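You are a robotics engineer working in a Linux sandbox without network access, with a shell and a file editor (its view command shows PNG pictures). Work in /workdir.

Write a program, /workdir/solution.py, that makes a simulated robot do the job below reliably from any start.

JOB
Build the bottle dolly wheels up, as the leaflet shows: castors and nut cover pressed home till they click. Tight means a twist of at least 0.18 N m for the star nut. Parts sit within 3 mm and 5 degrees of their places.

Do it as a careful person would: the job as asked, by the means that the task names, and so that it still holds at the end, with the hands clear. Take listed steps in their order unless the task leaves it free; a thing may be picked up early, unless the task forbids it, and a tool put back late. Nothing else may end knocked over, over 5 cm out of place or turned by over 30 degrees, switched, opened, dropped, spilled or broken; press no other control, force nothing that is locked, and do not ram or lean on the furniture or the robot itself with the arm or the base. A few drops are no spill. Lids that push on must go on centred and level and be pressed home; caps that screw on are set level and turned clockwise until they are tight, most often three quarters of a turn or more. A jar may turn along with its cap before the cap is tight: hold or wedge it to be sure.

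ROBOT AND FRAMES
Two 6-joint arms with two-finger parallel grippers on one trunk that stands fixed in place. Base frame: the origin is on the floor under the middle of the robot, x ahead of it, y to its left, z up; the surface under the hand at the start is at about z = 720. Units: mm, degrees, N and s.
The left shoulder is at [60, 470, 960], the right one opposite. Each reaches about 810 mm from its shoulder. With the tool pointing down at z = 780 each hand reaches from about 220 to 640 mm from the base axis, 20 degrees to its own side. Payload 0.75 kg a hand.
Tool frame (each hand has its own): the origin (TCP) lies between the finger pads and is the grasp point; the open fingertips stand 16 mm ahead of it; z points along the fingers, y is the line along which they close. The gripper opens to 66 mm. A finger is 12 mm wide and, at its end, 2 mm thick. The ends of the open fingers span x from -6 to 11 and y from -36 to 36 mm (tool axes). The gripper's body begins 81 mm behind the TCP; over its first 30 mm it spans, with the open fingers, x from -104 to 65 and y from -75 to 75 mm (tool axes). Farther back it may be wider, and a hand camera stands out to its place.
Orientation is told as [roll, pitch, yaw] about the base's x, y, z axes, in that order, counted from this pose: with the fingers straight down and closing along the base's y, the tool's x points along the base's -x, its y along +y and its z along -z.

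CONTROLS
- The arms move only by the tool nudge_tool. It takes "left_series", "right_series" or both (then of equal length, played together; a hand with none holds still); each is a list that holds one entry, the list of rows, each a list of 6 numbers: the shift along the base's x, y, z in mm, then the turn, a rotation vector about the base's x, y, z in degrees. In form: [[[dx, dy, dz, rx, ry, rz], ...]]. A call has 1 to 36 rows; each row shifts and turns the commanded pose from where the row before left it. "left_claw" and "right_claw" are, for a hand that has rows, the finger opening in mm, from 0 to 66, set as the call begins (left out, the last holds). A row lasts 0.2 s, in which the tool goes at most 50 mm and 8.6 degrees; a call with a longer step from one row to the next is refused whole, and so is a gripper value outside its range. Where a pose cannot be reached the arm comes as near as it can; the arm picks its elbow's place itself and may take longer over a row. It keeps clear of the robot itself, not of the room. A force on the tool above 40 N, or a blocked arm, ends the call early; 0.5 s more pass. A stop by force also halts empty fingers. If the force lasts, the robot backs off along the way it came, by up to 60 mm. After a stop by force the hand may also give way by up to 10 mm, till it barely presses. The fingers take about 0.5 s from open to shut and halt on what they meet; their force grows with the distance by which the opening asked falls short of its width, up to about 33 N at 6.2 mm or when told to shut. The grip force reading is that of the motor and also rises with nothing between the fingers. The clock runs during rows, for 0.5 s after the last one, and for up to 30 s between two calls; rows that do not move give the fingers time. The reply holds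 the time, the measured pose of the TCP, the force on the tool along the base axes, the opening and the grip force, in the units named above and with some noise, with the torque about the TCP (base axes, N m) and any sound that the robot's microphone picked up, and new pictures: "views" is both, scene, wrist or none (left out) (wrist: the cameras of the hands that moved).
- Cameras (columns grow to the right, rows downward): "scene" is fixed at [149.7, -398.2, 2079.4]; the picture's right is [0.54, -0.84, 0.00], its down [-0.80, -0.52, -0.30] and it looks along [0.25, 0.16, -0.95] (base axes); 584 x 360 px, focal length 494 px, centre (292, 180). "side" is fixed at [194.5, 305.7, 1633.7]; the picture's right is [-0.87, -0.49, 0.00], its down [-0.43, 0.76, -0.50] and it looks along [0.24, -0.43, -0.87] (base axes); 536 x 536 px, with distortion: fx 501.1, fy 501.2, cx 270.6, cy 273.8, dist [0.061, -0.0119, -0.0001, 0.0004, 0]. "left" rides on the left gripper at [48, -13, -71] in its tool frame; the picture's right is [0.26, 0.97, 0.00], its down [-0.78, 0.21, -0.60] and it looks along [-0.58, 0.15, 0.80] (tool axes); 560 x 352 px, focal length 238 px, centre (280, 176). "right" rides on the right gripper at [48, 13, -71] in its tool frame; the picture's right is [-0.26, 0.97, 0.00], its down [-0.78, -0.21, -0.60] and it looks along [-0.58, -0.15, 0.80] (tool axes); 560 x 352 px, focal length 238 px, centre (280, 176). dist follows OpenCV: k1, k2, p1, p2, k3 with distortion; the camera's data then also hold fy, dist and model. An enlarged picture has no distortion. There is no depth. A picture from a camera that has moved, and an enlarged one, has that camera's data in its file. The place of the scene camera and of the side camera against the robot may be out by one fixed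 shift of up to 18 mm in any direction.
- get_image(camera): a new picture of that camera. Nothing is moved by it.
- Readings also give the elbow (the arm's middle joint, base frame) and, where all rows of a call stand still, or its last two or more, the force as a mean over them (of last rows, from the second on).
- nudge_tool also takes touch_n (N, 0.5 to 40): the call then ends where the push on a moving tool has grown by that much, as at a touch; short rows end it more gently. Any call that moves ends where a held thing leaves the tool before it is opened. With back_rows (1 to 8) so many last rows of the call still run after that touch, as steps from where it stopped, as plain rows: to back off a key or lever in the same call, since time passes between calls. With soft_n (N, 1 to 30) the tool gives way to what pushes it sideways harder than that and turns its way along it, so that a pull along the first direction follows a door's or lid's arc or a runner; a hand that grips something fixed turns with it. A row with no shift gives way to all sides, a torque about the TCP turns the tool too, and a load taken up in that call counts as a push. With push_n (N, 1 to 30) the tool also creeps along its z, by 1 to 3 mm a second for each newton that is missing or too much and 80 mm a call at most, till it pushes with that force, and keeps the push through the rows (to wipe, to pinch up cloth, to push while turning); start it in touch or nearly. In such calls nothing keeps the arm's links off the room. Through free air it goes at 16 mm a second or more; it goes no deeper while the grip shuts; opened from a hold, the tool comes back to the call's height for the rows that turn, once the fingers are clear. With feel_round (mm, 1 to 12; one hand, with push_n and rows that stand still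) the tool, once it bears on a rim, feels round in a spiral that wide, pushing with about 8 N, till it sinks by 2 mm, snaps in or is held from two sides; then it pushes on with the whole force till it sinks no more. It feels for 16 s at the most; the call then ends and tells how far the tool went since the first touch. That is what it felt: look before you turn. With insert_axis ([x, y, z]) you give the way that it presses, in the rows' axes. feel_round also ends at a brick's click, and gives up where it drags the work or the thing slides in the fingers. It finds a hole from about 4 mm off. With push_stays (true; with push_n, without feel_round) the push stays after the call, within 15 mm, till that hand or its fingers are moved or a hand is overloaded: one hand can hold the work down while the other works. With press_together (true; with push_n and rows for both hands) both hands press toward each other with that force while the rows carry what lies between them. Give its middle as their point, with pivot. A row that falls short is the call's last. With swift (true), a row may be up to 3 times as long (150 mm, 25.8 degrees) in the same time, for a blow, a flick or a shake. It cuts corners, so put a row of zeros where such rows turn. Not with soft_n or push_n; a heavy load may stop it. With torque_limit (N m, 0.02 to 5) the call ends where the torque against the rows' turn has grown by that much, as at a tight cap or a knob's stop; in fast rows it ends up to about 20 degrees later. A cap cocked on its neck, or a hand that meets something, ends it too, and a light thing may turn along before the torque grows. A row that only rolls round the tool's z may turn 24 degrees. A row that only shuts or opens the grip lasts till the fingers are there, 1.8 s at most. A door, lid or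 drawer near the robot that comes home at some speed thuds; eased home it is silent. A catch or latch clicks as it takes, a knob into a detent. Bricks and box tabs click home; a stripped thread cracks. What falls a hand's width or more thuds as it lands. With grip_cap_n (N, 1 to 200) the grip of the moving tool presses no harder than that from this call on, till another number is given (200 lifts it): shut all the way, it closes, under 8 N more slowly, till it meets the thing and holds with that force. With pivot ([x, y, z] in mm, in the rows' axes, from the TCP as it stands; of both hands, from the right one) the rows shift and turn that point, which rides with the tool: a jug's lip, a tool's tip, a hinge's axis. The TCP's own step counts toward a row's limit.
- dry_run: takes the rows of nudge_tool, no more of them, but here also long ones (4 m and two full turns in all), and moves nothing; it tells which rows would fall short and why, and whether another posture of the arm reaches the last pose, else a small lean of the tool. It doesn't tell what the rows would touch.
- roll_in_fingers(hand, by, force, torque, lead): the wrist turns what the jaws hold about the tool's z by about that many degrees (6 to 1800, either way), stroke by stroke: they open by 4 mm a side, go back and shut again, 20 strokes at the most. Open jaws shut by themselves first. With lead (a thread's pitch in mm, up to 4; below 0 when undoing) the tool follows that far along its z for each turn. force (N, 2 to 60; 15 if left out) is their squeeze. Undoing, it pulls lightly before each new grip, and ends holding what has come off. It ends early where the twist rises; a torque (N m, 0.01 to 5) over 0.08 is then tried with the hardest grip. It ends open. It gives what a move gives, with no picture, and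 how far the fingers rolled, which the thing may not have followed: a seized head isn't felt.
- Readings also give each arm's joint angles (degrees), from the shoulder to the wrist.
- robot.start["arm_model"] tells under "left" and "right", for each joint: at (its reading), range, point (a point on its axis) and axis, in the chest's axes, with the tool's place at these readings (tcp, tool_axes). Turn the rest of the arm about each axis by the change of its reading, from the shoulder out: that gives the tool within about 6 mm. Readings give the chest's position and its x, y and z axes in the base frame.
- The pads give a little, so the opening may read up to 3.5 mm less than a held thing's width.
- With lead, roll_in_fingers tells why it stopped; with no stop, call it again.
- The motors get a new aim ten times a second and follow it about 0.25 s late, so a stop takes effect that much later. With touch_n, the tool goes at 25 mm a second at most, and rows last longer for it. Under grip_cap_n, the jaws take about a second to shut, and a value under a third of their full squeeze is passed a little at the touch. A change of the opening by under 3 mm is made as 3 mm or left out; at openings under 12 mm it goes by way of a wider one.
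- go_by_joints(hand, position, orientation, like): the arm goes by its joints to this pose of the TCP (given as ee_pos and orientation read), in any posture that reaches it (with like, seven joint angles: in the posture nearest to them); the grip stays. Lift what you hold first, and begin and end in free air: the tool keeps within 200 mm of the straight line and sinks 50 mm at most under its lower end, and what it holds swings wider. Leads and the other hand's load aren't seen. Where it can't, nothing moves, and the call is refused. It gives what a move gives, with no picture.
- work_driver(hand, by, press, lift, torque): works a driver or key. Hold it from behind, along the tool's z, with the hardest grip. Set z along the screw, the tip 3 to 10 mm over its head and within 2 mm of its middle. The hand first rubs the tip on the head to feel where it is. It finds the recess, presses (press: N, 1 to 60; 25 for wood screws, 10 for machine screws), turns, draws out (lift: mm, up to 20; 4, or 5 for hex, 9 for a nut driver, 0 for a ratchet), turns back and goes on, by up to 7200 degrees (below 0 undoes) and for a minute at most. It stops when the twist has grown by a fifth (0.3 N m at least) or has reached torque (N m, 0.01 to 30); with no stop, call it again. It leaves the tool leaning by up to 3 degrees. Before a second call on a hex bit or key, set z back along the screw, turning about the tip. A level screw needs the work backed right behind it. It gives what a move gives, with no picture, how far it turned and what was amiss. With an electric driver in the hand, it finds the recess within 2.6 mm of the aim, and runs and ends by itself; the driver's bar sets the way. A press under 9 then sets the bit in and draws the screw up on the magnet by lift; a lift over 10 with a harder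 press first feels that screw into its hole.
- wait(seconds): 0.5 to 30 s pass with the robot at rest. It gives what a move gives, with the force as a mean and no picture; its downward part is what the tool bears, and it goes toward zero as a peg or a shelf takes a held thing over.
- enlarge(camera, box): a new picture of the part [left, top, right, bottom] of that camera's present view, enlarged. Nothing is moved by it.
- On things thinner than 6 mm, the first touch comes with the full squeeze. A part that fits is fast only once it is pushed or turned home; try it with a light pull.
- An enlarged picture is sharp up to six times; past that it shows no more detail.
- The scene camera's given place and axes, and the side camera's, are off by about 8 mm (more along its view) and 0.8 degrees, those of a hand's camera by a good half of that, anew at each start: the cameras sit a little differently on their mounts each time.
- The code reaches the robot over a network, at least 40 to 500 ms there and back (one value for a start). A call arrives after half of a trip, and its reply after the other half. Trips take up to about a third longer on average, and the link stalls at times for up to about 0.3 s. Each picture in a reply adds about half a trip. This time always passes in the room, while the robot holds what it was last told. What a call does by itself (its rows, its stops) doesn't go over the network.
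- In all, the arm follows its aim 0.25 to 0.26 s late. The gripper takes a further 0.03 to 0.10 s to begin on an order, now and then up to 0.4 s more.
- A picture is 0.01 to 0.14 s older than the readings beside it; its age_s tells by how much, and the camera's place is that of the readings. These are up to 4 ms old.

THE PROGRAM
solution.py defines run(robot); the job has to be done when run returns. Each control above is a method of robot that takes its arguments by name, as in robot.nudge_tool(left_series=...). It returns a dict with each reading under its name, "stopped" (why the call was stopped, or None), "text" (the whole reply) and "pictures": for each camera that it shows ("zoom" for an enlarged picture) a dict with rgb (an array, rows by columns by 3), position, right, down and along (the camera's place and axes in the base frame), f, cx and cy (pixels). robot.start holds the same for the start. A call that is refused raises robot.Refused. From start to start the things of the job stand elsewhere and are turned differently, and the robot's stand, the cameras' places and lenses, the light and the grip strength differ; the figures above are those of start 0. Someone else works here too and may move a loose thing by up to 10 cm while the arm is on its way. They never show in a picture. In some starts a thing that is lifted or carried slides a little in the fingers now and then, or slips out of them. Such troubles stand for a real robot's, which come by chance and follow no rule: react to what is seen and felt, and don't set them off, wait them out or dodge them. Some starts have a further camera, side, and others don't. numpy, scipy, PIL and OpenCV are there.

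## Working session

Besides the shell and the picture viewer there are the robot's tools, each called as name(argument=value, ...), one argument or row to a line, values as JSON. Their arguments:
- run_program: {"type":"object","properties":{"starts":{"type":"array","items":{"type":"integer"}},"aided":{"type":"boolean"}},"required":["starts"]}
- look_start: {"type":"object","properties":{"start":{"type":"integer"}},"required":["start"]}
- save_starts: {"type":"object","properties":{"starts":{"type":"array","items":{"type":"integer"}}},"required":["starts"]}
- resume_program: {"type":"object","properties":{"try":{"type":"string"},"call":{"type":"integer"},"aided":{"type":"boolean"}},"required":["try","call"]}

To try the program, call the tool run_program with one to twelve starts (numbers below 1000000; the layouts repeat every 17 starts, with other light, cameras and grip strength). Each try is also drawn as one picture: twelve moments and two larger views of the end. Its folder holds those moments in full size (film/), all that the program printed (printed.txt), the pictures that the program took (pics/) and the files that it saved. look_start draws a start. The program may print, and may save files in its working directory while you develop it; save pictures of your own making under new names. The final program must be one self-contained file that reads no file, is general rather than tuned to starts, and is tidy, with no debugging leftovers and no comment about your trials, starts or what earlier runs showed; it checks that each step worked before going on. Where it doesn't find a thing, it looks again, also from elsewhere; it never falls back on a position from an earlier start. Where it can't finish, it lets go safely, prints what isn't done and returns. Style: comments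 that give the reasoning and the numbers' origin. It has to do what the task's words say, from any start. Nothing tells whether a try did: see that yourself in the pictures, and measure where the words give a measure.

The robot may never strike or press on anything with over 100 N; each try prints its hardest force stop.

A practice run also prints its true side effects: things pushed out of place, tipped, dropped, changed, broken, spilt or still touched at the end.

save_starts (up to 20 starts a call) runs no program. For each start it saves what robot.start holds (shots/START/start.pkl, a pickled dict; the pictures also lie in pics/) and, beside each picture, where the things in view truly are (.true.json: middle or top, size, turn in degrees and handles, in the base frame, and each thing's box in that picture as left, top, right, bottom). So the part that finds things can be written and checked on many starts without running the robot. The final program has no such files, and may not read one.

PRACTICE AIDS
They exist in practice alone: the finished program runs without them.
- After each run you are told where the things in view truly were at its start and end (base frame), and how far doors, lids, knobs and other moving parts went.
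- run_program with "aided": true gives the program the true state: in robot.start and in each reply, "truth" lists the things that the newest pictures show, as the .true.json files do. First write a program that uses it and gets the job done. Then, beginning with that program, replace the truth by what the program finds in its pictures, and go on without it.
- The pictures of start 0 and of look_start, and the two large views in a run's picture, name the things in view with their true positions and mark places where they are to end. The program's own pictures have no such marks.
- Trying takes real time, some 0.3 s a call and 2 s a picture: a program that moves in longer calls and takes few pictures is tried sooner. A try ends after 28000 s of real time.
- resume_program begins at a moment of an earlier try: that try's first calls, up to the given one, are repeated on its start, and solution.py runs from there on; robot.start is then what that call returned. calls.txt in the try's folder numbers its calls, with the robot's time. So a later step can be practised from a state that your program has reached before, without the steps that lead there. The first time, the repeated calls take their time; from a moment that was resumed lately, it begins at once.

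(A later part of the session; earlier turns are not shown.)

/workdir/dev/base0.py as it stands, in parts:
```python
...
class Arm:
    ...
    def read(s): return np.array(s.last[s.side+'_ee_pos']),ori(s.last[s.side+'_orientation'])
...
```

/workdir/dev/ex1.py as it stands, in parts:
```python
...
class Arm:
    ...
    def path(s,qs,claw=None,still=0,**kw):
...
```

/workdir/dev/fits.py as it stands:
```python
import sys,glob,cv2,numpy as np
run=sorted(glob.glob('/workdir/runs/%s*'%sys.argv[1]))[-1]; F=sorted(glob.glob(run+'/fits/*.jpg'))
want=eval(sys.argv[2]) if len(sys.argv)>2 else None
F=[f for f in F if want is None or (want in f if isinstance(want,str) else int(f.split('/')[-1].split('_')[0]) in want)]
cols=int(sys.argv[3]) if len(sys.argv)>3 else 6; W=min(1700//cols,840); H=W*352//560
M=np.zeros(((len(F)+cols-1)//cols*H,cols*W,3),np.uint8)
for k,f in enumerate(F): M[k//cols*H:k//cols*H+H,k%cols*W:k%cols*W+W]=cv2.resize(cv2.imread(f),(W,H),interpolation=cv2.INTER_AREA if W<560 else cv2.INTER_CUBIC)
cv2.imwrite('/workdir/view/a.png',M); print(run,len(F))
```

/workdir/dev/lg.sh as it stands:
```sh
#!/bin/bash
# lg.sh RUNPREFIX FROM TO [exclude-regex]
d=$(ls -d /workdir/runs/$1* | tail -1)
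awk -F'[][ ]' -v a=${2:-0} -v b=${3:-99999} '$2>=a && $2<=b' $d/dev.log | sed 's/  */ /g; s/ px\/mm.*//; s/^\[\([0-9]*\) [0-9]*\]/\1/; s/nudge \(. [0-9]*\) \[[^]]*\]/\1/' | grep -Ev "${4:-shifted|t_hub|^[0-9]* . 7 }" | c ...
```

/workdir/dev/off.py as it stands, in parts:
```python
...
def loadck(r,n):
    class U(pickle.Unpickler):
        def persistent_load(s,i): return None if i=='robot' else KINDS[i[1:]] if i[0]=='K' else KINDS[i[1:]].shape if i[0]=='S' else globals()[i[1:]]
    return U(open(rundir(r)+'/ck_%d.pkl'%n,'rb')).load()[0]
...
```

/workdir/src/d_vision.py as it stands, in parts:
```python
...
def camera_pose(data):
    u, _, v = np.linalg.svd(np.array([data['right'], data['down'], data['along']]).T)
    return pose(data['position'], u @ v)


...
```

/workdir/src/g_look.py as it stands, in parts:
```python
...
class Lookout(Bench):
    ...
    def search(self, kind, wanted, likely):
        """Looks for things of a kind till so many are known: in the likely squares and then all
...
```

```bash
cd /workdir; ls runs/051_start105/pics | head -12; cat runs/051_start105/pics/$(ls runs/051_start105/pics | grep json | sed -n 10p); echo; head -12 runs/051_start105/calls.txt | cut -c1-250; ls shots | tr '\n' ' '
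```

```text
000_left.json
000_left.png
000_right.json
000_right.png
000_scene.json
000_scene.png
000_side.json
000_side.png
004_zoom.json
004_zoom.png
005_zoom.json
005_zoom.png
{"position": [408.1, -216.9, 980.8], "right": [-0.4834, -0.7263, -0.4886], "down": [-0.7842, 0.1114, 0.6104], "along": [-0.3889, 0.6783, -0.6235], "f": 556.4, "cx": 247.8, "cy": 411.0, "age_s": 0.096}
1 5.0 s nudge_tool
2 7.3 s nudge_tool
3 7.4 s enlarge
4 7.8 s enlarge
5 8.3 s enlarge
6 13.3 s nudge_tool
7 13.4 s enlarge
8 21.7 s nudge_tool
9 22.7 s nudge_tool
10 22.8 s enlarge
11 26.9 s nudge_tool
12 27.0 s enlarge
0 1 10 11 12 13 14 15 16 17 18 19 2 20 21 22 23 24 25 26 27 28 29 3 30 31 32 33 34 35 36 4 5 6 7 8 9 
```

```bash
cd /workdir; cat > dev/t_bias.py <<'E'
exec(open('/workdir/dev/off.py').read())
import re as _re
for r in sorted(glob.glob('/workdir/runs/051_*')):
    calls=[l.split() for l in open(r+'/calls.txt')]
    Z=sorted(glob.glob(r+'/pics/*_zoom.json'),key=lambda f:int(os.path.basename(f).split('_')[0]))
    enl=[int(c[0]) for c in calls if c[-1]=='enlarge']
    pos={}
    for l in open(r+'/dev.log'):
        m=_re.match(r'\[(\d+) \d+\]\s+nudge (.) .*-> \[([^]]*)\]',l)
        if m: pos[int(m[1])]=(m[2],np.array(eval(m[3])))
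    rows={'l':[],'r':[]}
    for n,f in zip(enl,Z):
        if n-1 in pos:
            d=json.load(open(f)); s,p=pos[n-1]
            if np.linalg.norm(np.array(d['position'])-p)<120: rows[s].append((p,camera_pose(d)))
    out=os.path.basename(r)
    for s,side in(('l','left'),('r','right')):
        P=np.array([a for a,_ in rows[s]]); C=np.array([b for _,b in rows[s]])
        A=np.concatenate([np.tile(np.eye(3),(len(P),1,1)),C[:,:3,:3]],2).reshape(-1,6); y=(C[:,:3,3]-P).ravel()
        x=np.linalg.lstsq(A,y,rcond=None)[0]
        b=loadck(os.path.basename(r),int(_re.search(r'ck_(\d+)',sorted(glob.glob(r+'/ck_*'))[0])[1])); h=getattr(b,side)
        print(out,s,len(P),'b',x[:3],'m',h.given_mount[:3,:3]@x[3:],'rms %.2f'%np.std(A@x-y),'used bias',h.bias,'mount',h.given_mount[:3,3])
E
python3 dev/t_bias.py
```

```text
051_start102 l 65 b [0.05 0.2  0.02] m [ 47.97 -12.81 -71.03] rms 0.34 used bias [0.08 0.17 0.05] mount [ 48.1 -12.7 -71. ]
051_start102 r 97 b [0.14 1.11 0.03] m [ 47.94  12.74 -70.97] rms 0.17 used bias [ 0.35  1.19 -0.12] mount [ 48.1  12.7 -71. ]
051_start104 l 68 b [-0.17 -0.01  0.02] m [ 48.1  -12.7  -70.98] rms 0.16 used bias [0.11 0.14 0.1 ] mount [ 48.1 -12.7 -71. ]
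051_start104 r 86 b [-1.01  0.    0.19] m [ 48.03  12.86 -70.77] rms 0.15 used bias [-0.65  0.06  0.1 ] mount [ 48.1  12.7 -71. ]
051_start105 l 695 b [ 0.08 -0.24  0.01] m [ 45.31 -11.88 -66.77] rms 0.20 used bias [ 2.71  0.41 -4.03] mount [ 48.1 -12.7 -71. ]
051_start105 r 107 b [ 0.18 -0.99  0.06] m [ 48.15  12.8  -70.84] rms 0.16 used bias [ 0.03 -1.01 -0.08] mount [ 48.1  12.7 -71. ]
051_start107 l 83 b [ 0.07 -0.3   0.12] m [ 48.16 -12.61 -70.79] rms 0.19 used bias [ 0.06 -0.48 -0.18] mount [ 48.1 -12.7 -71. ]
051_start107 r 78 b [ 0.4  -1.15 -0.04] m [ 48.19  12.93 -70.85] rms 0.17 used bias [ 0.2  -1.01  0.04] mount [ 48.1  12.7 -71. ]
051_start108 l 66 b [-0.17 -0.    0.01] m [ 48.05 -12.81 -70.97] rms 0.19 used bias [ 0.    0.13 -0.01] mount [ 48.1 -12.7 -71. ]
051_start108 r 84 b [-1.07 -0.23 -0.07] m [ 48.08  12.78 -71.  ] rms 0.17 used bias [-1.07 -0.26 -0.03] mount [ 48.1  12.7 -71. ]
051_start109 l 81 b [ 0.08 -0.18  0.15] m [ 48.07 -12.79 -70.79] rms 0.17 used bias [ 0.18 -0.39 -0.21] mount [ 48.1 -12.7 -71. ]
051_start109 r 84 b [ 0.73 -0.82  0.11] m [ 48.01  12.71 -70.85] rms 0.19 used bias [ 0.8  -0.76  0.19] mount [ 48.1  12.7 -71. ]
051_start110 l 59 b [ 0.07 -0.17  0.2 ] m [ 47.97 -12.68 -70.8 ] rms 0.22 used bias [-0.14 -0.18  0.02] mount [ 48.1 -12.7 -71. ]
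051_start110 r 91 b [ 0.74 -0.59  0.14] m [ 48.    12.81 -70.78] rms 0.19 used bias [ 0.93 -0.49 -0.22] mount [ 48.1  12.7 -71. ]
051_start111 l 67 b [-0.07  0.23  0.04] m [ 47.97 -12.81 -70.94] rms 0.20 used bias [ 0.13  0.23 -0.13] mount [ 48.1 -12.7 -71. ]
051_start111 r 90 b [-0.31  1.    0.17] m [ 48.03  12.62 -70.81] rms 0.16 used bias [-0.17  1.11 -0.12] mount [ 48.1  12.7 -71. ]
051_start112 l 71 b [ 0.32 -0.08  0.18] m [ 48.21 -12.71 -70.76] rms 0.17 used bias [ 0.03  0.14 -0.02] mount [ 48.1 -12.7 -71. ]
051_start112 r 92 b [ 1.4  -0.03  0.22] m [ 48.09  12.86 -70.73] rms 0.18 used bias [ 1.2  -0.14 -0.03] mount [ 48.1  12.7 -71. ]
051_start114 l 82 b [-0.14 -0.26  0.2 ] m [ 48.   -12.57 -70.82] rms 0.17 used bias [-0.14 -0.16 -0.06] mount [ 48.1 -12.7 -71. ]
051_start114 r 89 b [-0.   -1.28 -0.01] m [ 47.9   12.82 -71.01] rms 0.18 used bias [ 0.33 -1.11  0.03] mount [ 48.1  12.7 -71. ]
051_start115 l 82 b [-0.26 -0.03  0.16] m [ 48.05 -12.66 -70.84] rms 0.18 used bias [-0.09 -0.15 -0.08] mount [ 48.1 -12.7 -71. ]
051_start115 r 78 b [-1.39 -0.45  0.15] m [ 47.96  12.76 -70.88] rms 0.19 used bias [-1.82 -0.41 -0.14] mount [ 48.1  12.7 -71. ]
051_start117 l 58 b [ 0.27 -0.08 -0.05] m [ 48.23 -12.83 -70.86] rms 0.25 used bias [-0.05 -0.15 -0.02] mount [ 48.1 -12.7 -71. ]
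051_start117 r 98 b [ 1.16 -0.26  0.09] m [ 48.14  12.76 -70.8 ] rms 0.17 used bias [ 1.1  -0.24 -0.03] mount [ 48.1  12.7 -71. ]
```

```bash
cd /workdir; grep -E 'STEP|SETBACK' runs/051_start110/dev.log | cut -c1-100; grep -E 'fit#.* castor ' runs/051_start110/dev.log | awk '{print}' | grep -E '\[ *(5[2-9][0-9]|6[0-9][0-9])\.[0-9]* +-(2[4-9][0-9]|3[0-9][0-9])' | cut -c1-130; cat runs/051_start110/printed.txt | head -30
```

```text
[28 56] STEP calibrate right 75s cpu 4s
[50 56] STEP take_stock  91s cpu 17s
[56 93] SETBACK lost track of the hub
[78 130] STEP site_hub  72s cpu 5s
[104 187] STEP calibrate left 72s cpu 4s
[110 187] STEP g arm 5 [(n 11s cpu 2s
[144 241] STEP add arm 1 88s cpu 2s
[194 315] STEP add arm 2 144s cpu 2s
[233 376] STEP add arm 3 124s cpu 2s
[262 422] STEP add arm 4 93s cpu 2s
[311 499] STEP add arm 5 142s cpu 2s
[347 556] STEP add clamp plate 1 69s cpu 4s
[462 769] STEP add star nut 1 732s cpu 16s
[494 830] STEP add nut cover 1 144s cpu 9s
[525 880] STEP add castor 1 124s cpu 4s
[578 965] STEP add castor 2 207s cpu 7s
[615 1031] STEP add castor 3 168s cpu 6s
[661 1110] STEP add castor 4 204s cpu 6s
[681 1138] SETBACK the right hand finds no grip on the castor
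[681 1138] SETBACK no castor can be gripped as it lies
[681 1138] SETBACK no castor can be gripped as it lies
[681 1138] SETBACK no castor can be gripped as it lies
[681 1138] SETBACK no castor can be gripped as it lies
[681 1138] SETBACK no castor can be gripped as it lies
[681 1138] SETBACK no castor can be gripped as it lies
[681 1138] SETBACK no castor can be gripped as it lies
[681 1138] SETBACK no castor can be gripped as it lies
[681 1138] SETBACK no castor can be gripped as it lies
[41 56] fit#18 castor e0.77 w0.76 c0.90 s0.95 [ 541.1 -279.2  762.1] yaw -176.4 tilt 6.6 px/mm 2.2
[43 56] fit#20 castor e0.28 w0.17 c0.81 s0.56 [ 530.  -274.4  738.6] yaw -34.2 tilt 72.8 px/mm 2.2
[47 56] fit#27 castor e0.75 w0.70 c0.91 s0.92 [ 522.  -391.   762.3] yaw -1.1 tilt 0.2 px/mm 2.2
[544 907] fit#282 castor e0.75 w0.74 c0.91 s0.89 [ 520.1 -387.4  763.9] yaw -1.0 tilt 0.3 px/mm 2.2
[679 1138] fit#350 castor e0.31 w0.25 c0.39 s1.00 [ 537.  -274.4  767.2] yaw 178.2 tilt 5.8 px/mm 3.6
[679 1138] fit#352 castor e0.28 w0.24 c0.59 s1.00 [ 528.4 -286.7  767.5] yaw 88.8 tilt 4.6 px/mm 3.5
[680 1138] fit#353 castor e0.76 w0.72 c0.73 s0.76 [ 616.6 -348.2  741.6] yaw -121.6 tilt 98.2 px/mm 1.6
Cannot finish: no castor can be gripped as it lies
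Not fitted: 1 x castor
```

View /workdir/runs/051_start110/film.png

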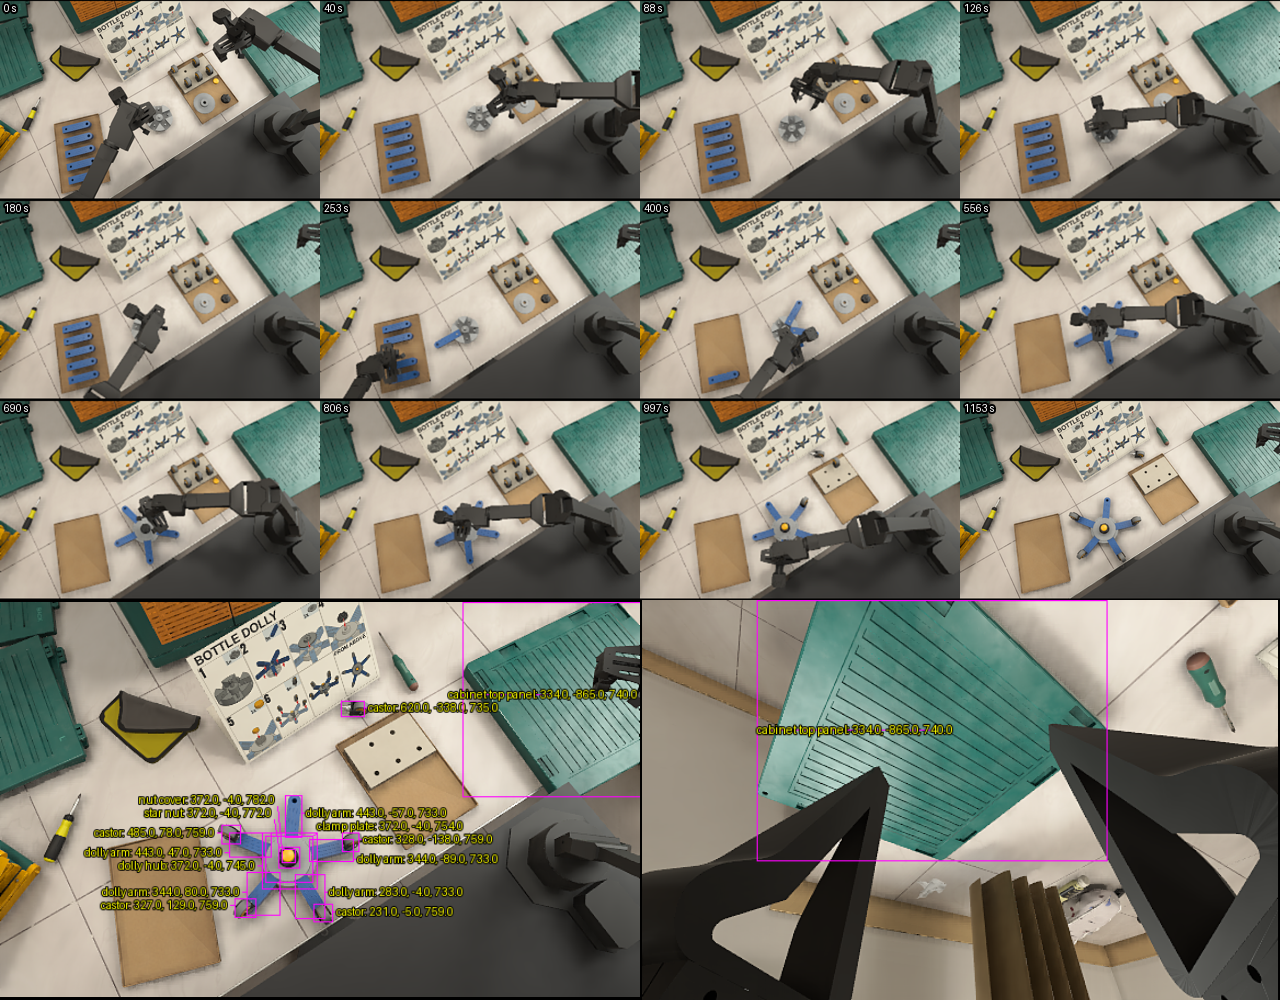

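```bash
cd /workdir; W=150 dev/lg.sh 051_start110 494 590 'TEXT|shifted|t_hub|t_arm|t_dolly|mis |lined|^[0-9]* . 8 ' | head -90
```

```text
494 r 7 -> [367.6, -10.1, 835.2] F [0.2, -0.2, -2.0] M [0.05, -0.03, 0.07] w 42.9 
494 STEP add nut cover 1 144s cpu 9s
494 CHECKPOINT add nut cover 1 494
494 > grasp right
495 r 9 {'right_claw': 66.0} -> [462.7, -272.0, 843.0] F [6.2, 3.8, -2.0] M [-0.02, 0.07, -0.06] w 65.7 
496 fit#260 castor e0.73 w0.71 c0.88 s1.00 [ 452. -293.9 764.5] yaw -0.8 tilt 0.7
497 fit#261 tray e0.76 w0.68 c0.96 s0.33 [ 407.6 -352.7 731.5] yaw -1.2 tilt 0.1
497 fit#262 castor e0.71 w0.68 c0.87 s0.59 [ 451.1 -356. 763.3] yaw -1.0 tilt 0.5
498 r 10 {'right_claw': 48.0} -> [443.5, -288.9, 829.4] F [5.0, 2.1, -1.6] M [-0.04, 0.05, 0.06] w 47.7 
499 fit#263 castor e0.70 w0.69 c0.95 s0.96 [ 451.8 -294. 764. ] yaw -0.8 tilt 1.3
502 r 1 {'right_claw': 0.0} -> [445.3, -289.4, 771.2] F [2.4, 1.0, 7.6] M [-0.03, 0.24, 0.0] w 26.7 
504 fit#264 castor e0.69 w0.68 c0.87 s0.83 [ 451.2 -292.8 802.1] yaw -1.3 tilt 1.0
504 > take_aim right castor
505 r 11 -> [485.2, -101.9, 823.9] F [-6.4, -5.8, -0.4] M [-0.01, -0.05, 0.06] w 26.7 
506 fit#265 castor e0.69 w0.64 c0.87 s0.82 [ 489.7 -110.3 816.5] yaw -61.4 tilt 0.8
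508 r 2 -> [438.9, -131.4, 814.5] F [5.1, 4.9, -2.1] M [-0.05, -0.01, -0.03] w 26.7 
512 fit#268 castor e0.69 w0.66 c0.89 s0.82 [ 443.2 -140.6 788.4] yaw -59.0 tilt 0.2
515 fit#271 castor e0.69 w0.66 c0.88 s0.81 [ 444.1 -140.3 787.9] yaw -59.1 tilt 0.4
517 r 7 -> [440.2, -131.5, 783.3] F [-0.4, 0.0, 1.3] M [-0.03, 0.12, -0.02] w 26.7 
518 fit#274 castor e0.71 w0.68 c0.88 s0.82 [ 445. -139.4 775.5] yaw -59.0 tilt 0.1
519 ENTER castor [-0.5 0. ] True [ 0.01 0.31 11.4 -0.12 -0.1 -0.13]
519 > bear_on right castor
520 r 5 -> [437.6, -133.3, 775.5] F [-0.3, -0.4, 4.4] M [0.11, -0.25, -0.03] w 26.7 
521 r 5 -> [438.0, -133.0, 774.9] F [0.0, -0.3, 20.8] M [-0.1, 0.06, 0.07] w 26.7 
522 r 4 -> [437.9, -133.1, 773.7] F [0.5, 0.7, 26.1] M [-0.14, 0.19, 0.05] w 26.7 
522 > let_go right
523 r 6 -> [437.7, -132.8, 774.1] F [-1.1, -1.3, 1.4] M [-0.02, -0.21, 0.0] w 26.7 
524 r 1 {'right_claw': 42.7} -> [437.7, -132.8, 774.1] F [-0.7, -1.4, 0.0] M [0.04, -0.01, 0.0] w 42.9 
525 r 7 -> [437.3, -132.9, 816.4] F [-0.7, -0.8, -2.7] M [0.1, -0.04, 0.03] w 42.9 
525 STEP add castor 1 124s cpu 4s
525 CHECKPOINT add castor 1 525
525 > swing_dolly
525 > grasp right
526 r 6 {'right_claw': 66.0} -> [368.6, -44.2, 940.6] F [-0.2, -0.8, -2.9] M [0.02, -0.08, 0.08] w 65.7 
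527 fit#277 dolly e0.65 w0.60 c0.95 s0.85 [365.9 -29. 760.5] yaw -132.1 tilt 0.7
529 r 6 {'right_claw': 44.0} -> [408.5, -87.3, 800.0] F [0.1, 0.4, 1.8] M [-0.02, 0.03, 0.04] w 43.8 
530 fit#278 dolly e0.62 w0.56 c0.91 s0.38 [366.4 -28.2 763.6] yaw -131.6 tilt 0.8
533 r 5 -> [412.6, -86.8, 746.3] F [1.3, 0.8, 1.5] M [-0.06, 0.04, 0.06] w 43.8 
534 r 1 {'right_claw': 0.0} -> [411.9, -87.0, 745.5] F [3.9, 3.4, 6.6] M [-0.27, 0.35, 0.1] w 29.1 
534 > slide right
535 r 4 -> [406.9, -90.8, 745.4] F [5.5, 2.7, 1.2] M [0.02, 0.33, 0.58] w 29.1 
535 > let_go right
536 r 2 -> [406.8, -90.9, 745.4] F [2.2, 0.7, 0.6] M [0.03, 0.3, 0.06] w 29.1 
537 r 1 {'right_claw': 45.1} -> [407.0, -91.1, 745.4] F [0.7, 0.4, -0.9] M [-0.01, 0.07, 0.05] w 45.0 
538 r 6 -> [405.0, -91.8, 787.5] F [1.1, 1.5, -2.5] M [0.05, -0.05, 0.03] w 45.0 
539 r 6 {'right_claw': 66.0} -> [372.2, -40.9, 942.1] F [0.4, -0.9, -2.5] M [-0.03, -0.1, 0.04] w 66.0 
540 fit#279 dolly e0.68 w0.64 c0.95 s0.86 [372.2 -25.9 760.8] yaw -140.8 tilt 0.7
541 > grasp right
542 r 11 {'right_claw': 66.0} -> [437.2, -372.5, 846.0] F [4.1, 0.9, -1.6] M [-0.02, 0.1, -0.04] w 66.0 
543 fit#280 castor e0.70 w0.68 c0.86 s1.00 [ 450.6 -355.5 764.6] yaw -1.3 tilt 0.3
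544 fit#281 tray e0.76 w0.72 c0.99 s0.36 [ 407.2 -353.4 734.1] yaw -1.2 tilt 0.2
544 fit#282 castor e0.75 w0.74 c0.91 s0.89 [ 520.1 -387.4 763.9] yaw -1.0 tilt 0.3
544 fit#283 castor e0.77 w0.76 c0.87 s0.85 [ 449.6 -417.5 763.8] yaw -1.0 tilt 0.2
545 r 17 {'right_claw': 48.0} -> [442.9, -352.7, 829.0] F [-3.9, -1.4, 1.2] M [0.0, 0.04, -0.08] w 48.0 
546 fit#284 castor e0.69 w0.66 c0.96 s0.96 [ 450.1 -355.5 764.2] yaw -1.1 tilt 1.0
549 r 1 {'right_claw': 0.0} -> [442.4, -351.6, 770.8] F [-0.2, 0.5, 3.2] M [0.02, 0.05, -0.02] w 26.7 
551 fit#285 castor e0.68 w0.64 c0.85 s0.82 [ 447.4 -355.4 802.4] yaw -1.7 tilt 0.7
551 > take_aim right castor
552 r 30 -> [247.9, -68.1, 822.2] F [-2.5, -4.5, -0.8] M [0.01, -0.03, -0.02] w 26.7 
553 fit#286 castor e0.64 w0.62 c0.91 s0.82 [245.8 -74.5 814.4] yaw -140.4 tilt 0.1
553 fit#287 castor e0.64 w0.62 c0.91 s0.82 [245.8 -74.5 814.4] yaw -140.4 tilt 0.1
555 r 1 -> [265.8, -98.6, 814.6] F [3.3, 4.1, -2.0] M [0.02, 0.08, -0.09] w 26.7 
557 fit#290 castor e0.65 w0.61 c0.94 s0.83 [ 262.8 -105.5 787.4] yaw -141.0 tilt 0.3
557 fit#291 castor e0.65 w0.61 c0.94 s0.83 [ 262.8 -105.5 787.4] yaw -141.0 tilt 0.3
560 fit#294 castor e0.66 w0.64 c0.92 s0.83 [ 263.3 -103.7 785.4] yaw -140.9 tilt 2.2
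562 r 6 -> [266.3, -96.2, 792.5] F [-2.8, -6.2, 19.6] M [-0.26, 0.19, -0.01] w 26.7 
563 r 6 -> [265.6, -97.2, 803.0] F [0.4, -0.6, -3.9] M [0.09, -0.03, 0.03] w 26.7 
564 fit#297 castor e0.66 w0.62 c0.92 s0.83 [ 263.4 -103.6 793.9] yaw -141.0 tilt 2.0
564 ENTER castor [-0.5 0. ] False [ 1.55 1.75 20.11 1.58 -1.94 0.24]
568 fit#298 castor e0.65 w0.62 c0.93 s0.83 [ 262.6 -104.5 787.8] yaw -141.2 tilt 0.4
568 fit#299 castor e0.65 w0.62 c0.93 s0.83 [ 262.6 -104.5 787.8] yaw -141.3 tilt 0.5
570 r 7 -> [266.0, -96.0, 783.7] F [0.6, 1.0, 2.2] M [-0.16, 0.06, 0.06] w 26.7 
571 fit#302 castor e0.65 w0.61 c0.91 s0.83 [ 263.4 -102.7 774.9] yaw -141.3 tilt 0.5
571 fit#303 castor e0.65 w0.61 c0.91 s0.83 [ 263.4 -102.7 774.9] yaw -141.3 tilt 0.5
572 ENTER castor [-0.5 0. ] True [ 0.05 0.65 11.04 0.36 -0.28 0.1 ]
572 > bear_on right castor
573 r 4 -> [265.1, -97.9, 777.8] F [2.9, 1.3, 1.8] M [0.14, -0.11, 0.0] w 26.7 
574 r 4 -> [265.4, -98.3, 775.5] F [0.7, 0.4, 16.1] M [-0.11, 0.04, 0.0] w 26.7 
575 r 4 -> [265.5, -98.1, 774.6] F [-0.3, -1.3, 23.7] M [0.11, 0.28, -0.06] w 26.7 
575 > let_go right
576 r 5 -> [265.4, -98.0, 774.8] F [0.5, 0.4, 1.7] M [0.03, 0.17, 0.06] w 26.7 
577 r 1 {'right_claw': 42.7} -> [265.5, -97.8, 774.8] F [1.2, 1.2, -1.3] M [-0.05, 0.03, 0.03] w 42.9 
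578 r 7 -> [265.9, -95.7, 818.1] F [-0.1, -0.5, -2.4] M [0.06, 0.02, 0.03] w 42.9 
578 STEP add castor 2 207s cpu 7s
578 CHECKPOINT add castor 2 578
578 > grasp right
579 r 16 {'right_claw': 66.0} -> [434.8, -393.4, 847.4] F [3.7, 2.1, -1.3] M [0.08, -0.03, 0.06] w 65.7 
580 fit#306 castor e0.75 w0.73 c0.87 s1.00 [ 447.6 -418. 764.2] yaw -0.6 tilt 0.2
581 fit#307 tray e0.78 w0.76 c0.98 s0.41 [ 404.8 -353.6 732.2] yaw -0.7 tilt 0.1
581 fit#308 castor e0.77 w0.72 c0.91 s0.92 [ 518.2 -387.7 763.6] yaw -0.5 tilt 0.4
```

```bash
cd /workdir; python3 dev/fits.py 051_start110 '[18,260,261,263,264,281,284,308,353]' 3; ls runs/051_start110/film; cat src/g_look.py | sed -n 1,250p
```

```text
/workdir/runs/051_start110 9
00_0s.png
01_40s.png
02_88s.png
03_126s.png
04_180s.png
05_253s.png
06_400s.png
07_556s.png
08_690s.png
09_806s.png
10_997s.png
11_1153s.png


# ---------------------------------------------------------------------------------------------
# Looking for things: first with the scene camera, then closely with a hand's.
# ---------------------------------------------------------------------------------------------

# The tool's turns that are tried for a look. What lies ahead on the tool's axis shows between the
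# fingertips.
VIEW_AXES = np.array([rz(yaw) @ ry(lean) @ rx(roll) @ DOWN_AXES for yaw in range(-180, 180, 15)
                      for lean in range(-48, 37, 12) for roll in range(-30, 31, 15)])
# Doubts about a pose, along and about the base's axes: of a thing that may lie anyhow, and of one
# that stands flat.
LOOSE, STANDING = np.array([10, 10, 6, 10, 10, 15.0]), np.array([10, 10, 3, 1, 1, 15.0])
# Squares (x, y, reach) that cover the table as far as the hands can get.
FIELD = [(x, y, 135) for y in (-530, -260, 10, 280) for x in (340, 610)]
# The share of a thing's edges that must be in view to find it, and to follow it from a known pose.
LEAST_SEEN, GLIMPSE = 0.25, 0.008


def convincing(sighting, least_seen=LEAST_SEEN, bar=0.78):
    """Right fits bear out some 75 % of the edges, wrong ones 55 % at the most."""
    return sighting.edges + sighting.colour / 4 > bar and sighting.colour > 0.3 and sighting.seen > least_seen


class Lookout(Bench):
    def __init__(self, robot):
        super().__init__(robot)
        self.lens = dict(robot.start['pictures']['scene'])
        self.scene = camera_pose(self.lens)

    def overhead(self, points):
        """A picture from the scene camera, enlarged about these points."""
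        data = enlarged(self.robot, 'scene', self.lens, self.scene, points)
        hands = [part for hand in (self.left, self.right) for part in hand.body(hand.q) + hand.fingers()]
        return Picture(data, self.scene, hands + [(ROBOT_DECK, pose())])

    def in_the_way(self, picture, centre, radius, subject=None):
        """The known things that may hide some of a ball from the camera, and the other hand."""
        eye = picture.pose[:3, 3]
        farther = max(self.left, self.right, key=lambda hand: np.linalg.norm((hand.tool @ hand.mount)[:3, 3] - eye))
        return [(shape, where) for shape, where in [(t.shape, t.pose) for t in self.things if t is not subject]
                + farther.fingers() + farther.body(farther.q) + [(ROBOT_DECK, pose())]
                if np.linalg.norm(np.cross(place(where, shape.centre) - centre, unit(eye - centre))) < shape.radius + radius]

    def vacant(self, shape, where, subject=None):
        """Whether a shape could be there, without being in the table or in a known thing."""
        core = place(where, thinned(shape.skin - 2 * shape.skin_normals, 200))
        near = [t for t in self.things if t is not subject and t.kind not in (TRAY, RACK)
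                and np.linalg.norm(t.centre - place(where, shape.centre)) < t.shape.radius + shape.radius]
        return (core[:, 2].min() > TABLE - 6
                and all(np.mean(t.shape.depth(place(inv(t.pose), core)) > 0) < 0.15 for t in near))

    def explained(self, picture, point):
        """Whether what the picture shows at a point is a known part, before or behind it."""
        eye = picture.pose[:3, 3]
        beyond = point + 60 * unit(point - eye)
        return any(t.shape.hides(place(inv(t.pose), eye), place(inv(t.pose), [beyond]))[0]
                   for t in self.things if t.kind not in (TRAY, RACK))

    def examine(self, picture, shape, guesses, spread, subject=None, capture=4.0, free=False, least_seen=LEAST_SEEN):
        """The best fit from some guessed poses; with free, of those clear of all other things."""
        def best_of(starts, spread, best):
            for where in starts:
                view = picture.behind(self.in_the_way(picture, place(where, shape.centre), shape.radius, subject))
                sighting = fit(view, shape, where, spread, capture=capture)
                if (sighting.score > best.score and sighting.seen > least_seen
                        and (not free or self.vacant(shape, sighting.pose, subject))):
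                    best = sighting
            return best

        found = best_of(guesses, spread, Sighting(pose()))
        if shape is CASTOR.shape and subject not in (self.left.load, self.right.load) and place(found.pose, AXLE)[2] > TABLE + 51:
            # Only an upright castor has its wheel so high. From above the wheel hides the fork, which
            # alone would tell that.
            upright = [pose(place(found.pose, AXLE), rz(heading(found.pose[:3, 1]) + turn)) @ pose(-AXLE) for turn in (-90, 90)]
            upright = best_of(upright, np.minimum(spread, STANDING), Sighting(pose()))
            found = upright if upright.score > found.score - 0.02 else found
        if shape is ARM.shape and free and found.edges > 0.4:
            # Only its ends tell which way round an arm lies, and which way up.
            found = best_of([found.pose @ turned(pose(), 180 * axis, (0, 0, 16.1)) for axis in np.eye(3)], spread, found)
        return found

    def doubt(self, picture, kind, stances):
        """The scene camera is too far off to tell a thing's height, or a slight tilt."""
        loose = kind is CASTOR or any(s[2, 2] < 0.99 for s in stances)
        distant = [1, 1, 0.1, 1, 1, 1] if loose else [1, 1, 0.1, 0.05, 0.05, 1]
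        return (LOOSE if loose else STANDING) * (distant if picture.pose is self.scene else 1)

    def identify(self, picture, thing, reach, stances):
        """Searches round a thing's place for it, in all these stances."""
        shape, spread, guesses = thing.shape, self.doubt(picture, thing.kind, stances), []
        capture = [6, 6, 6, 20, 20, 20 if shape.radius < 50 else 5]  # from how far off a fit gets there
        for _, where in sweep(picture, shape, stances, thing.centre, reach, 3)[:200]:
            apart = (offset(where, guess, shape.centre) for guess in guesses)
            if (len(guesses) < 8 and all(np.linalg.norm(a / capture) > 1 for a in apart)
                    and self.vacant(shape, where, thing)):
                guesses.append(where)
        best = self.examine(picture, shape, guesses, spread, thing, free=True)
        for _ in range(3 * (spread[3] > 1)):  # a fair fit may lie beside a good one
            if 0.42 < best.edges < 0.68:
                guesses = [moved(best.pose, np.r_[0, 0, 0, turn], shape.centre)
                           for turn in np.vstack([np.eye(3), -np.eye(3)]) * 14]
                best = max(best, self.examine(picture, shape, guesses, spread, thing, free=True),
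                           key=lambda s: s.score)
        return best

    def recognise(self, picture, thing, reach, rare):
        """Rare stances come last, as some have so few edges that they fit too easily."""
        best = self.identify(picture, thing, reach, thing.kind.usual)
        if rare and thing.kind.rare and not convincing(best):
            best = max(best, self.identify(picture, thing, reach, thing.kind.rare), key=lambda s: s.score)
        return best

    def spot(self, eye, kind, square, wanted, rare=False):
        """Up to so many new things of a kind in a square (x, y, reach), in pictures from an eye.
        A wide picture only proposes places; a close picture of each decides."""
        centre, reach = np.array([*square[:2], TABLE + 20]), square[2]
        around = reach + kind.shape.radius
        picture = eye(centre + box((-around, around), (-around, around), (0,)))
        found, tried, stances = [], [], kind.usual + kind.rare * rare
        few = stances if len(stances) < 200 else stances[:24] + stances[24::5]
        for score, where in sweep(picture, kind.shape, few, centre, reach, wanted + 3):
            thing = Thing(kind, where)
            if score < 0.4 or len(found) == wanted or len(tried) == wanted + 4:
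                break
            if (thing.centre[0] > 180 and all(np.linalg.norm(thing.centre - t) > 25 for t in tried)
                    and self.vacant(kind.shape, where) and not self.explained(picture, thing.centre)):
                tried.append(thing.centre)
                sighting = self.recognise(eye(thing.surround(30)), thing, 25, rare)
                if convincing(sighting, 0.45):
                    thing.pose = sighting.pose
                    found.append(thing)
                    self.things.append(thing)
        return found

    def locate(self, hand, thing, thorough=False):
        """Corrects a thing's pose from where the hand is, and returns whether it was found. It
        is expected at its last place, but it may have turned, or someone may have moved it by up
        to 10 cm. A small share of something as big as the dolly is enough to follow it."""
        if thing is self.other(hand).load:
            return self.locate_held(hand, thing)
        kind, picture, guess = thing.kind, hand.picture(thing.surround(15)), thing.at_rest
        spread = LOOSE if thing.tilt > 5 else STANDING
        least_seen = LEAST_SEEN if thing.shape.radius < 80 else 0.08
        best = self.examine(picture, thing.shape, [guess], spread, thing, least_seen=least_seen)
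        as_it_lay = [turned(guess, turn * UP, thing.centre) for turn in range(-36, 37, 6)]
        for reach, anyhow in ((20, False), (20, True), (110, True)):
            if convincing(best, least_seen) and not (thorough and reach == 20):
                break
            picture = picture if reach == 20 else hand.picture(thing.surround(reach))
            found = (self.recognise(picture, thing, reach, thorough and reach == 20) if anyhow
                     else self.identify(picture, thing, reach, as_it_lay))
            best = max(best, found, key=lambda s: s.score)
        if convincing(best, least_seen):
            thing.pose = kind.nearest_twin(best.pose, thing.pose)
        return convincing(best, least_seen)

    def locate_held(self, hand, castor):
        """Finds a castor that the other hand holds by its stem. It may have drooped and rolled
        between the pads, and their own camera sees next to nothing of it."""
        holder, stem = self.other(hand), place(castor.pose, STEM / 3 * UP)
        picture = hand.picture(np.vstack([castor.surround(15) + side * 25 * UP for side in (1, -1)]))
        for droops, rolls in ((range(-20, 21, 10), (0,)), (range(-45, 46, 15), range(-50, 51, 25))):
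            guesses = [turned(castor.pose @ pose(axes=rz(roll)), droop * holder.tool[:3, 1], stem)
                       for droop in droops for roll in rolls]
            sighting = self.examine(picture, castor.shape, guesses, (7, 7, 7, 5, 5, 5), castor, 6)
            if convincing(sighting):
                castor.pose, holder.hold = sighting.pose, inv(holder.tool) @ sighting.pose
                return True
        return False

    def locate_neighbours(self, hand, thing, correction):
        """Corrects the poses of what the fingers have to miss when they go for a thing. They may
        need the same correction as the thing itself did."""
        picture = hand.picture(thing.surround(70))
        for other in self.things:
            if other is not thing and other.shape.distance(place(inv(other.pose), [thing.centre]), 70) < 70:
                tray = other.kind in (TRAY, RACK)
                guesses = [other.at_rest]
                if 2 < np.linalg.norm(correction) < 20:
                    guesses.append(shifted(other.at_rest, correction))
                spread = (4, 4, 1, 0.1, 0.1, 1) if tray else (3,) * 6
                sighting = self.examine(picture, other.shape, guesses, spread, other, least_seen=0.12 if tray else LEAST_SEEN)
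                if convincing(sighting) or tray and sighting.edges > 0.5:
                    other.pose = sighting.pose
                if tray:  # its height counts only against the thing, which stands in it or beside it
                    inside = (np.abs(place(inv(other.pose), thing.centre)) < other.shape.hull.max(0))[:2].all()
                    error = place(thing.pose, thing.shape.hull)[:, 2].min() - inside * TRAY_FLOOR - other.pose[2, 3]
                    other.pose = shifted(other.pose, (abs(error) < 7) * error * UP)

    def inspect(self, hand, thing, thorough=False):
        """Goes to look at a thing, if need be from two sides, and returns whether it was found."""
        first, before = None, thing.centre
        for _ in range(2):
            self.view(hand, thing.centre, 60 + 0.7 * thing.shape.radius, first)
            if self.locate(hand, thing, thorough):
                self.locate_neighbours(hand, thing, (thing.centre - before) * [1, 1, 0])
                return True
            first = hand.q
        return False

    def nearer_hand(self, point):
        return self.left if point[1] > 0 and self.left.calibrated else self.right

    def search(self, kind, wanted, likely):
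        """Looks for things of a kind till so many are known: in the likely squares and then all
        over the table, with the scene camera and then with the hands' cameras."""
        everywhere = sorted(FIELD, key=lambda square: np.hypot(*np.subtract(square[:2], likely[0][:2])))
        for squares, by_hand in itertools.product((likely, everywhere), (False, True)):
            for square in squares:
                missing = wanted - len(self.all(kind))
                if missing <= 0:
                    return
                hand = self.nearer_hand(square)
                if by_hand:
                    self.park(self.other(hand))
                    try:
                        self.view(hand, np.array([*square[:2], TABLE]), 300)
                    except Setback:
                        continue
                else:
                    self.park(self.left, self.right)
                self.spot(hand.picture if by_hand else self.overhead, kind, square, missing, by_hand or squares is everywhere)
        if len(self.all(kind)) < wanted:
            raise Setback(f'a {kind.name} is nowhere in sight')

    def viewpoints(self, hand, point, back):
        """Postures for a look at a point from about back mm ahead of the fingers, the best first:
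        steep, unstrained, near at hand, and with nothing in the line of sight."""
        backs = np.repeat([back, 1.5 * back, 2.2 * back], len(VIEW_AXES))
        axes = np.tile(VIEW_AXES, (3, 1, 1))
        # The free view spans 30 degrees, from along the tool's axis to the fingertips.
        aside = LENSES[hand.side][0] - np.tan(np.radians(15)) * (backs - LENSES[hand.side][2])
        tools = pose(point - backs[:, None] * axes[:, :, 2] - aside[:, None] * axes[:, :, 0], axes)
        postures, eyes = hand.joints(tools), (tools @ hand.mount)[:, :3, 3]
        costs = (hand.strain(tools) + (angle_between(eyes - point, UP) / 25) ** 2
                 + 0.4 * travel_time(postures, hand.q) + 3 * (backs / back - 1))
        for k in cheapest(costs, 300):
            if self.room(hand, postures[k], 66) >= ROOM:
                yield postures[k]

    def view(self, hand, point, back, unlike=None):
        """Takes a hand where it sees a point, from another side than from the posture unlike."""
        for q in self.viewpoints(hand, point, back):
            if unlike is None or angle_between(*((hand.tool_at(p) @ hand.mount)[:3, 3] - point for p in (q, unlike))) > 20:
                return self.go(hand, q, 2, None if hand.load else 66)
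        raise Setback(f'the {hand.side} hand cannot get a view')
```

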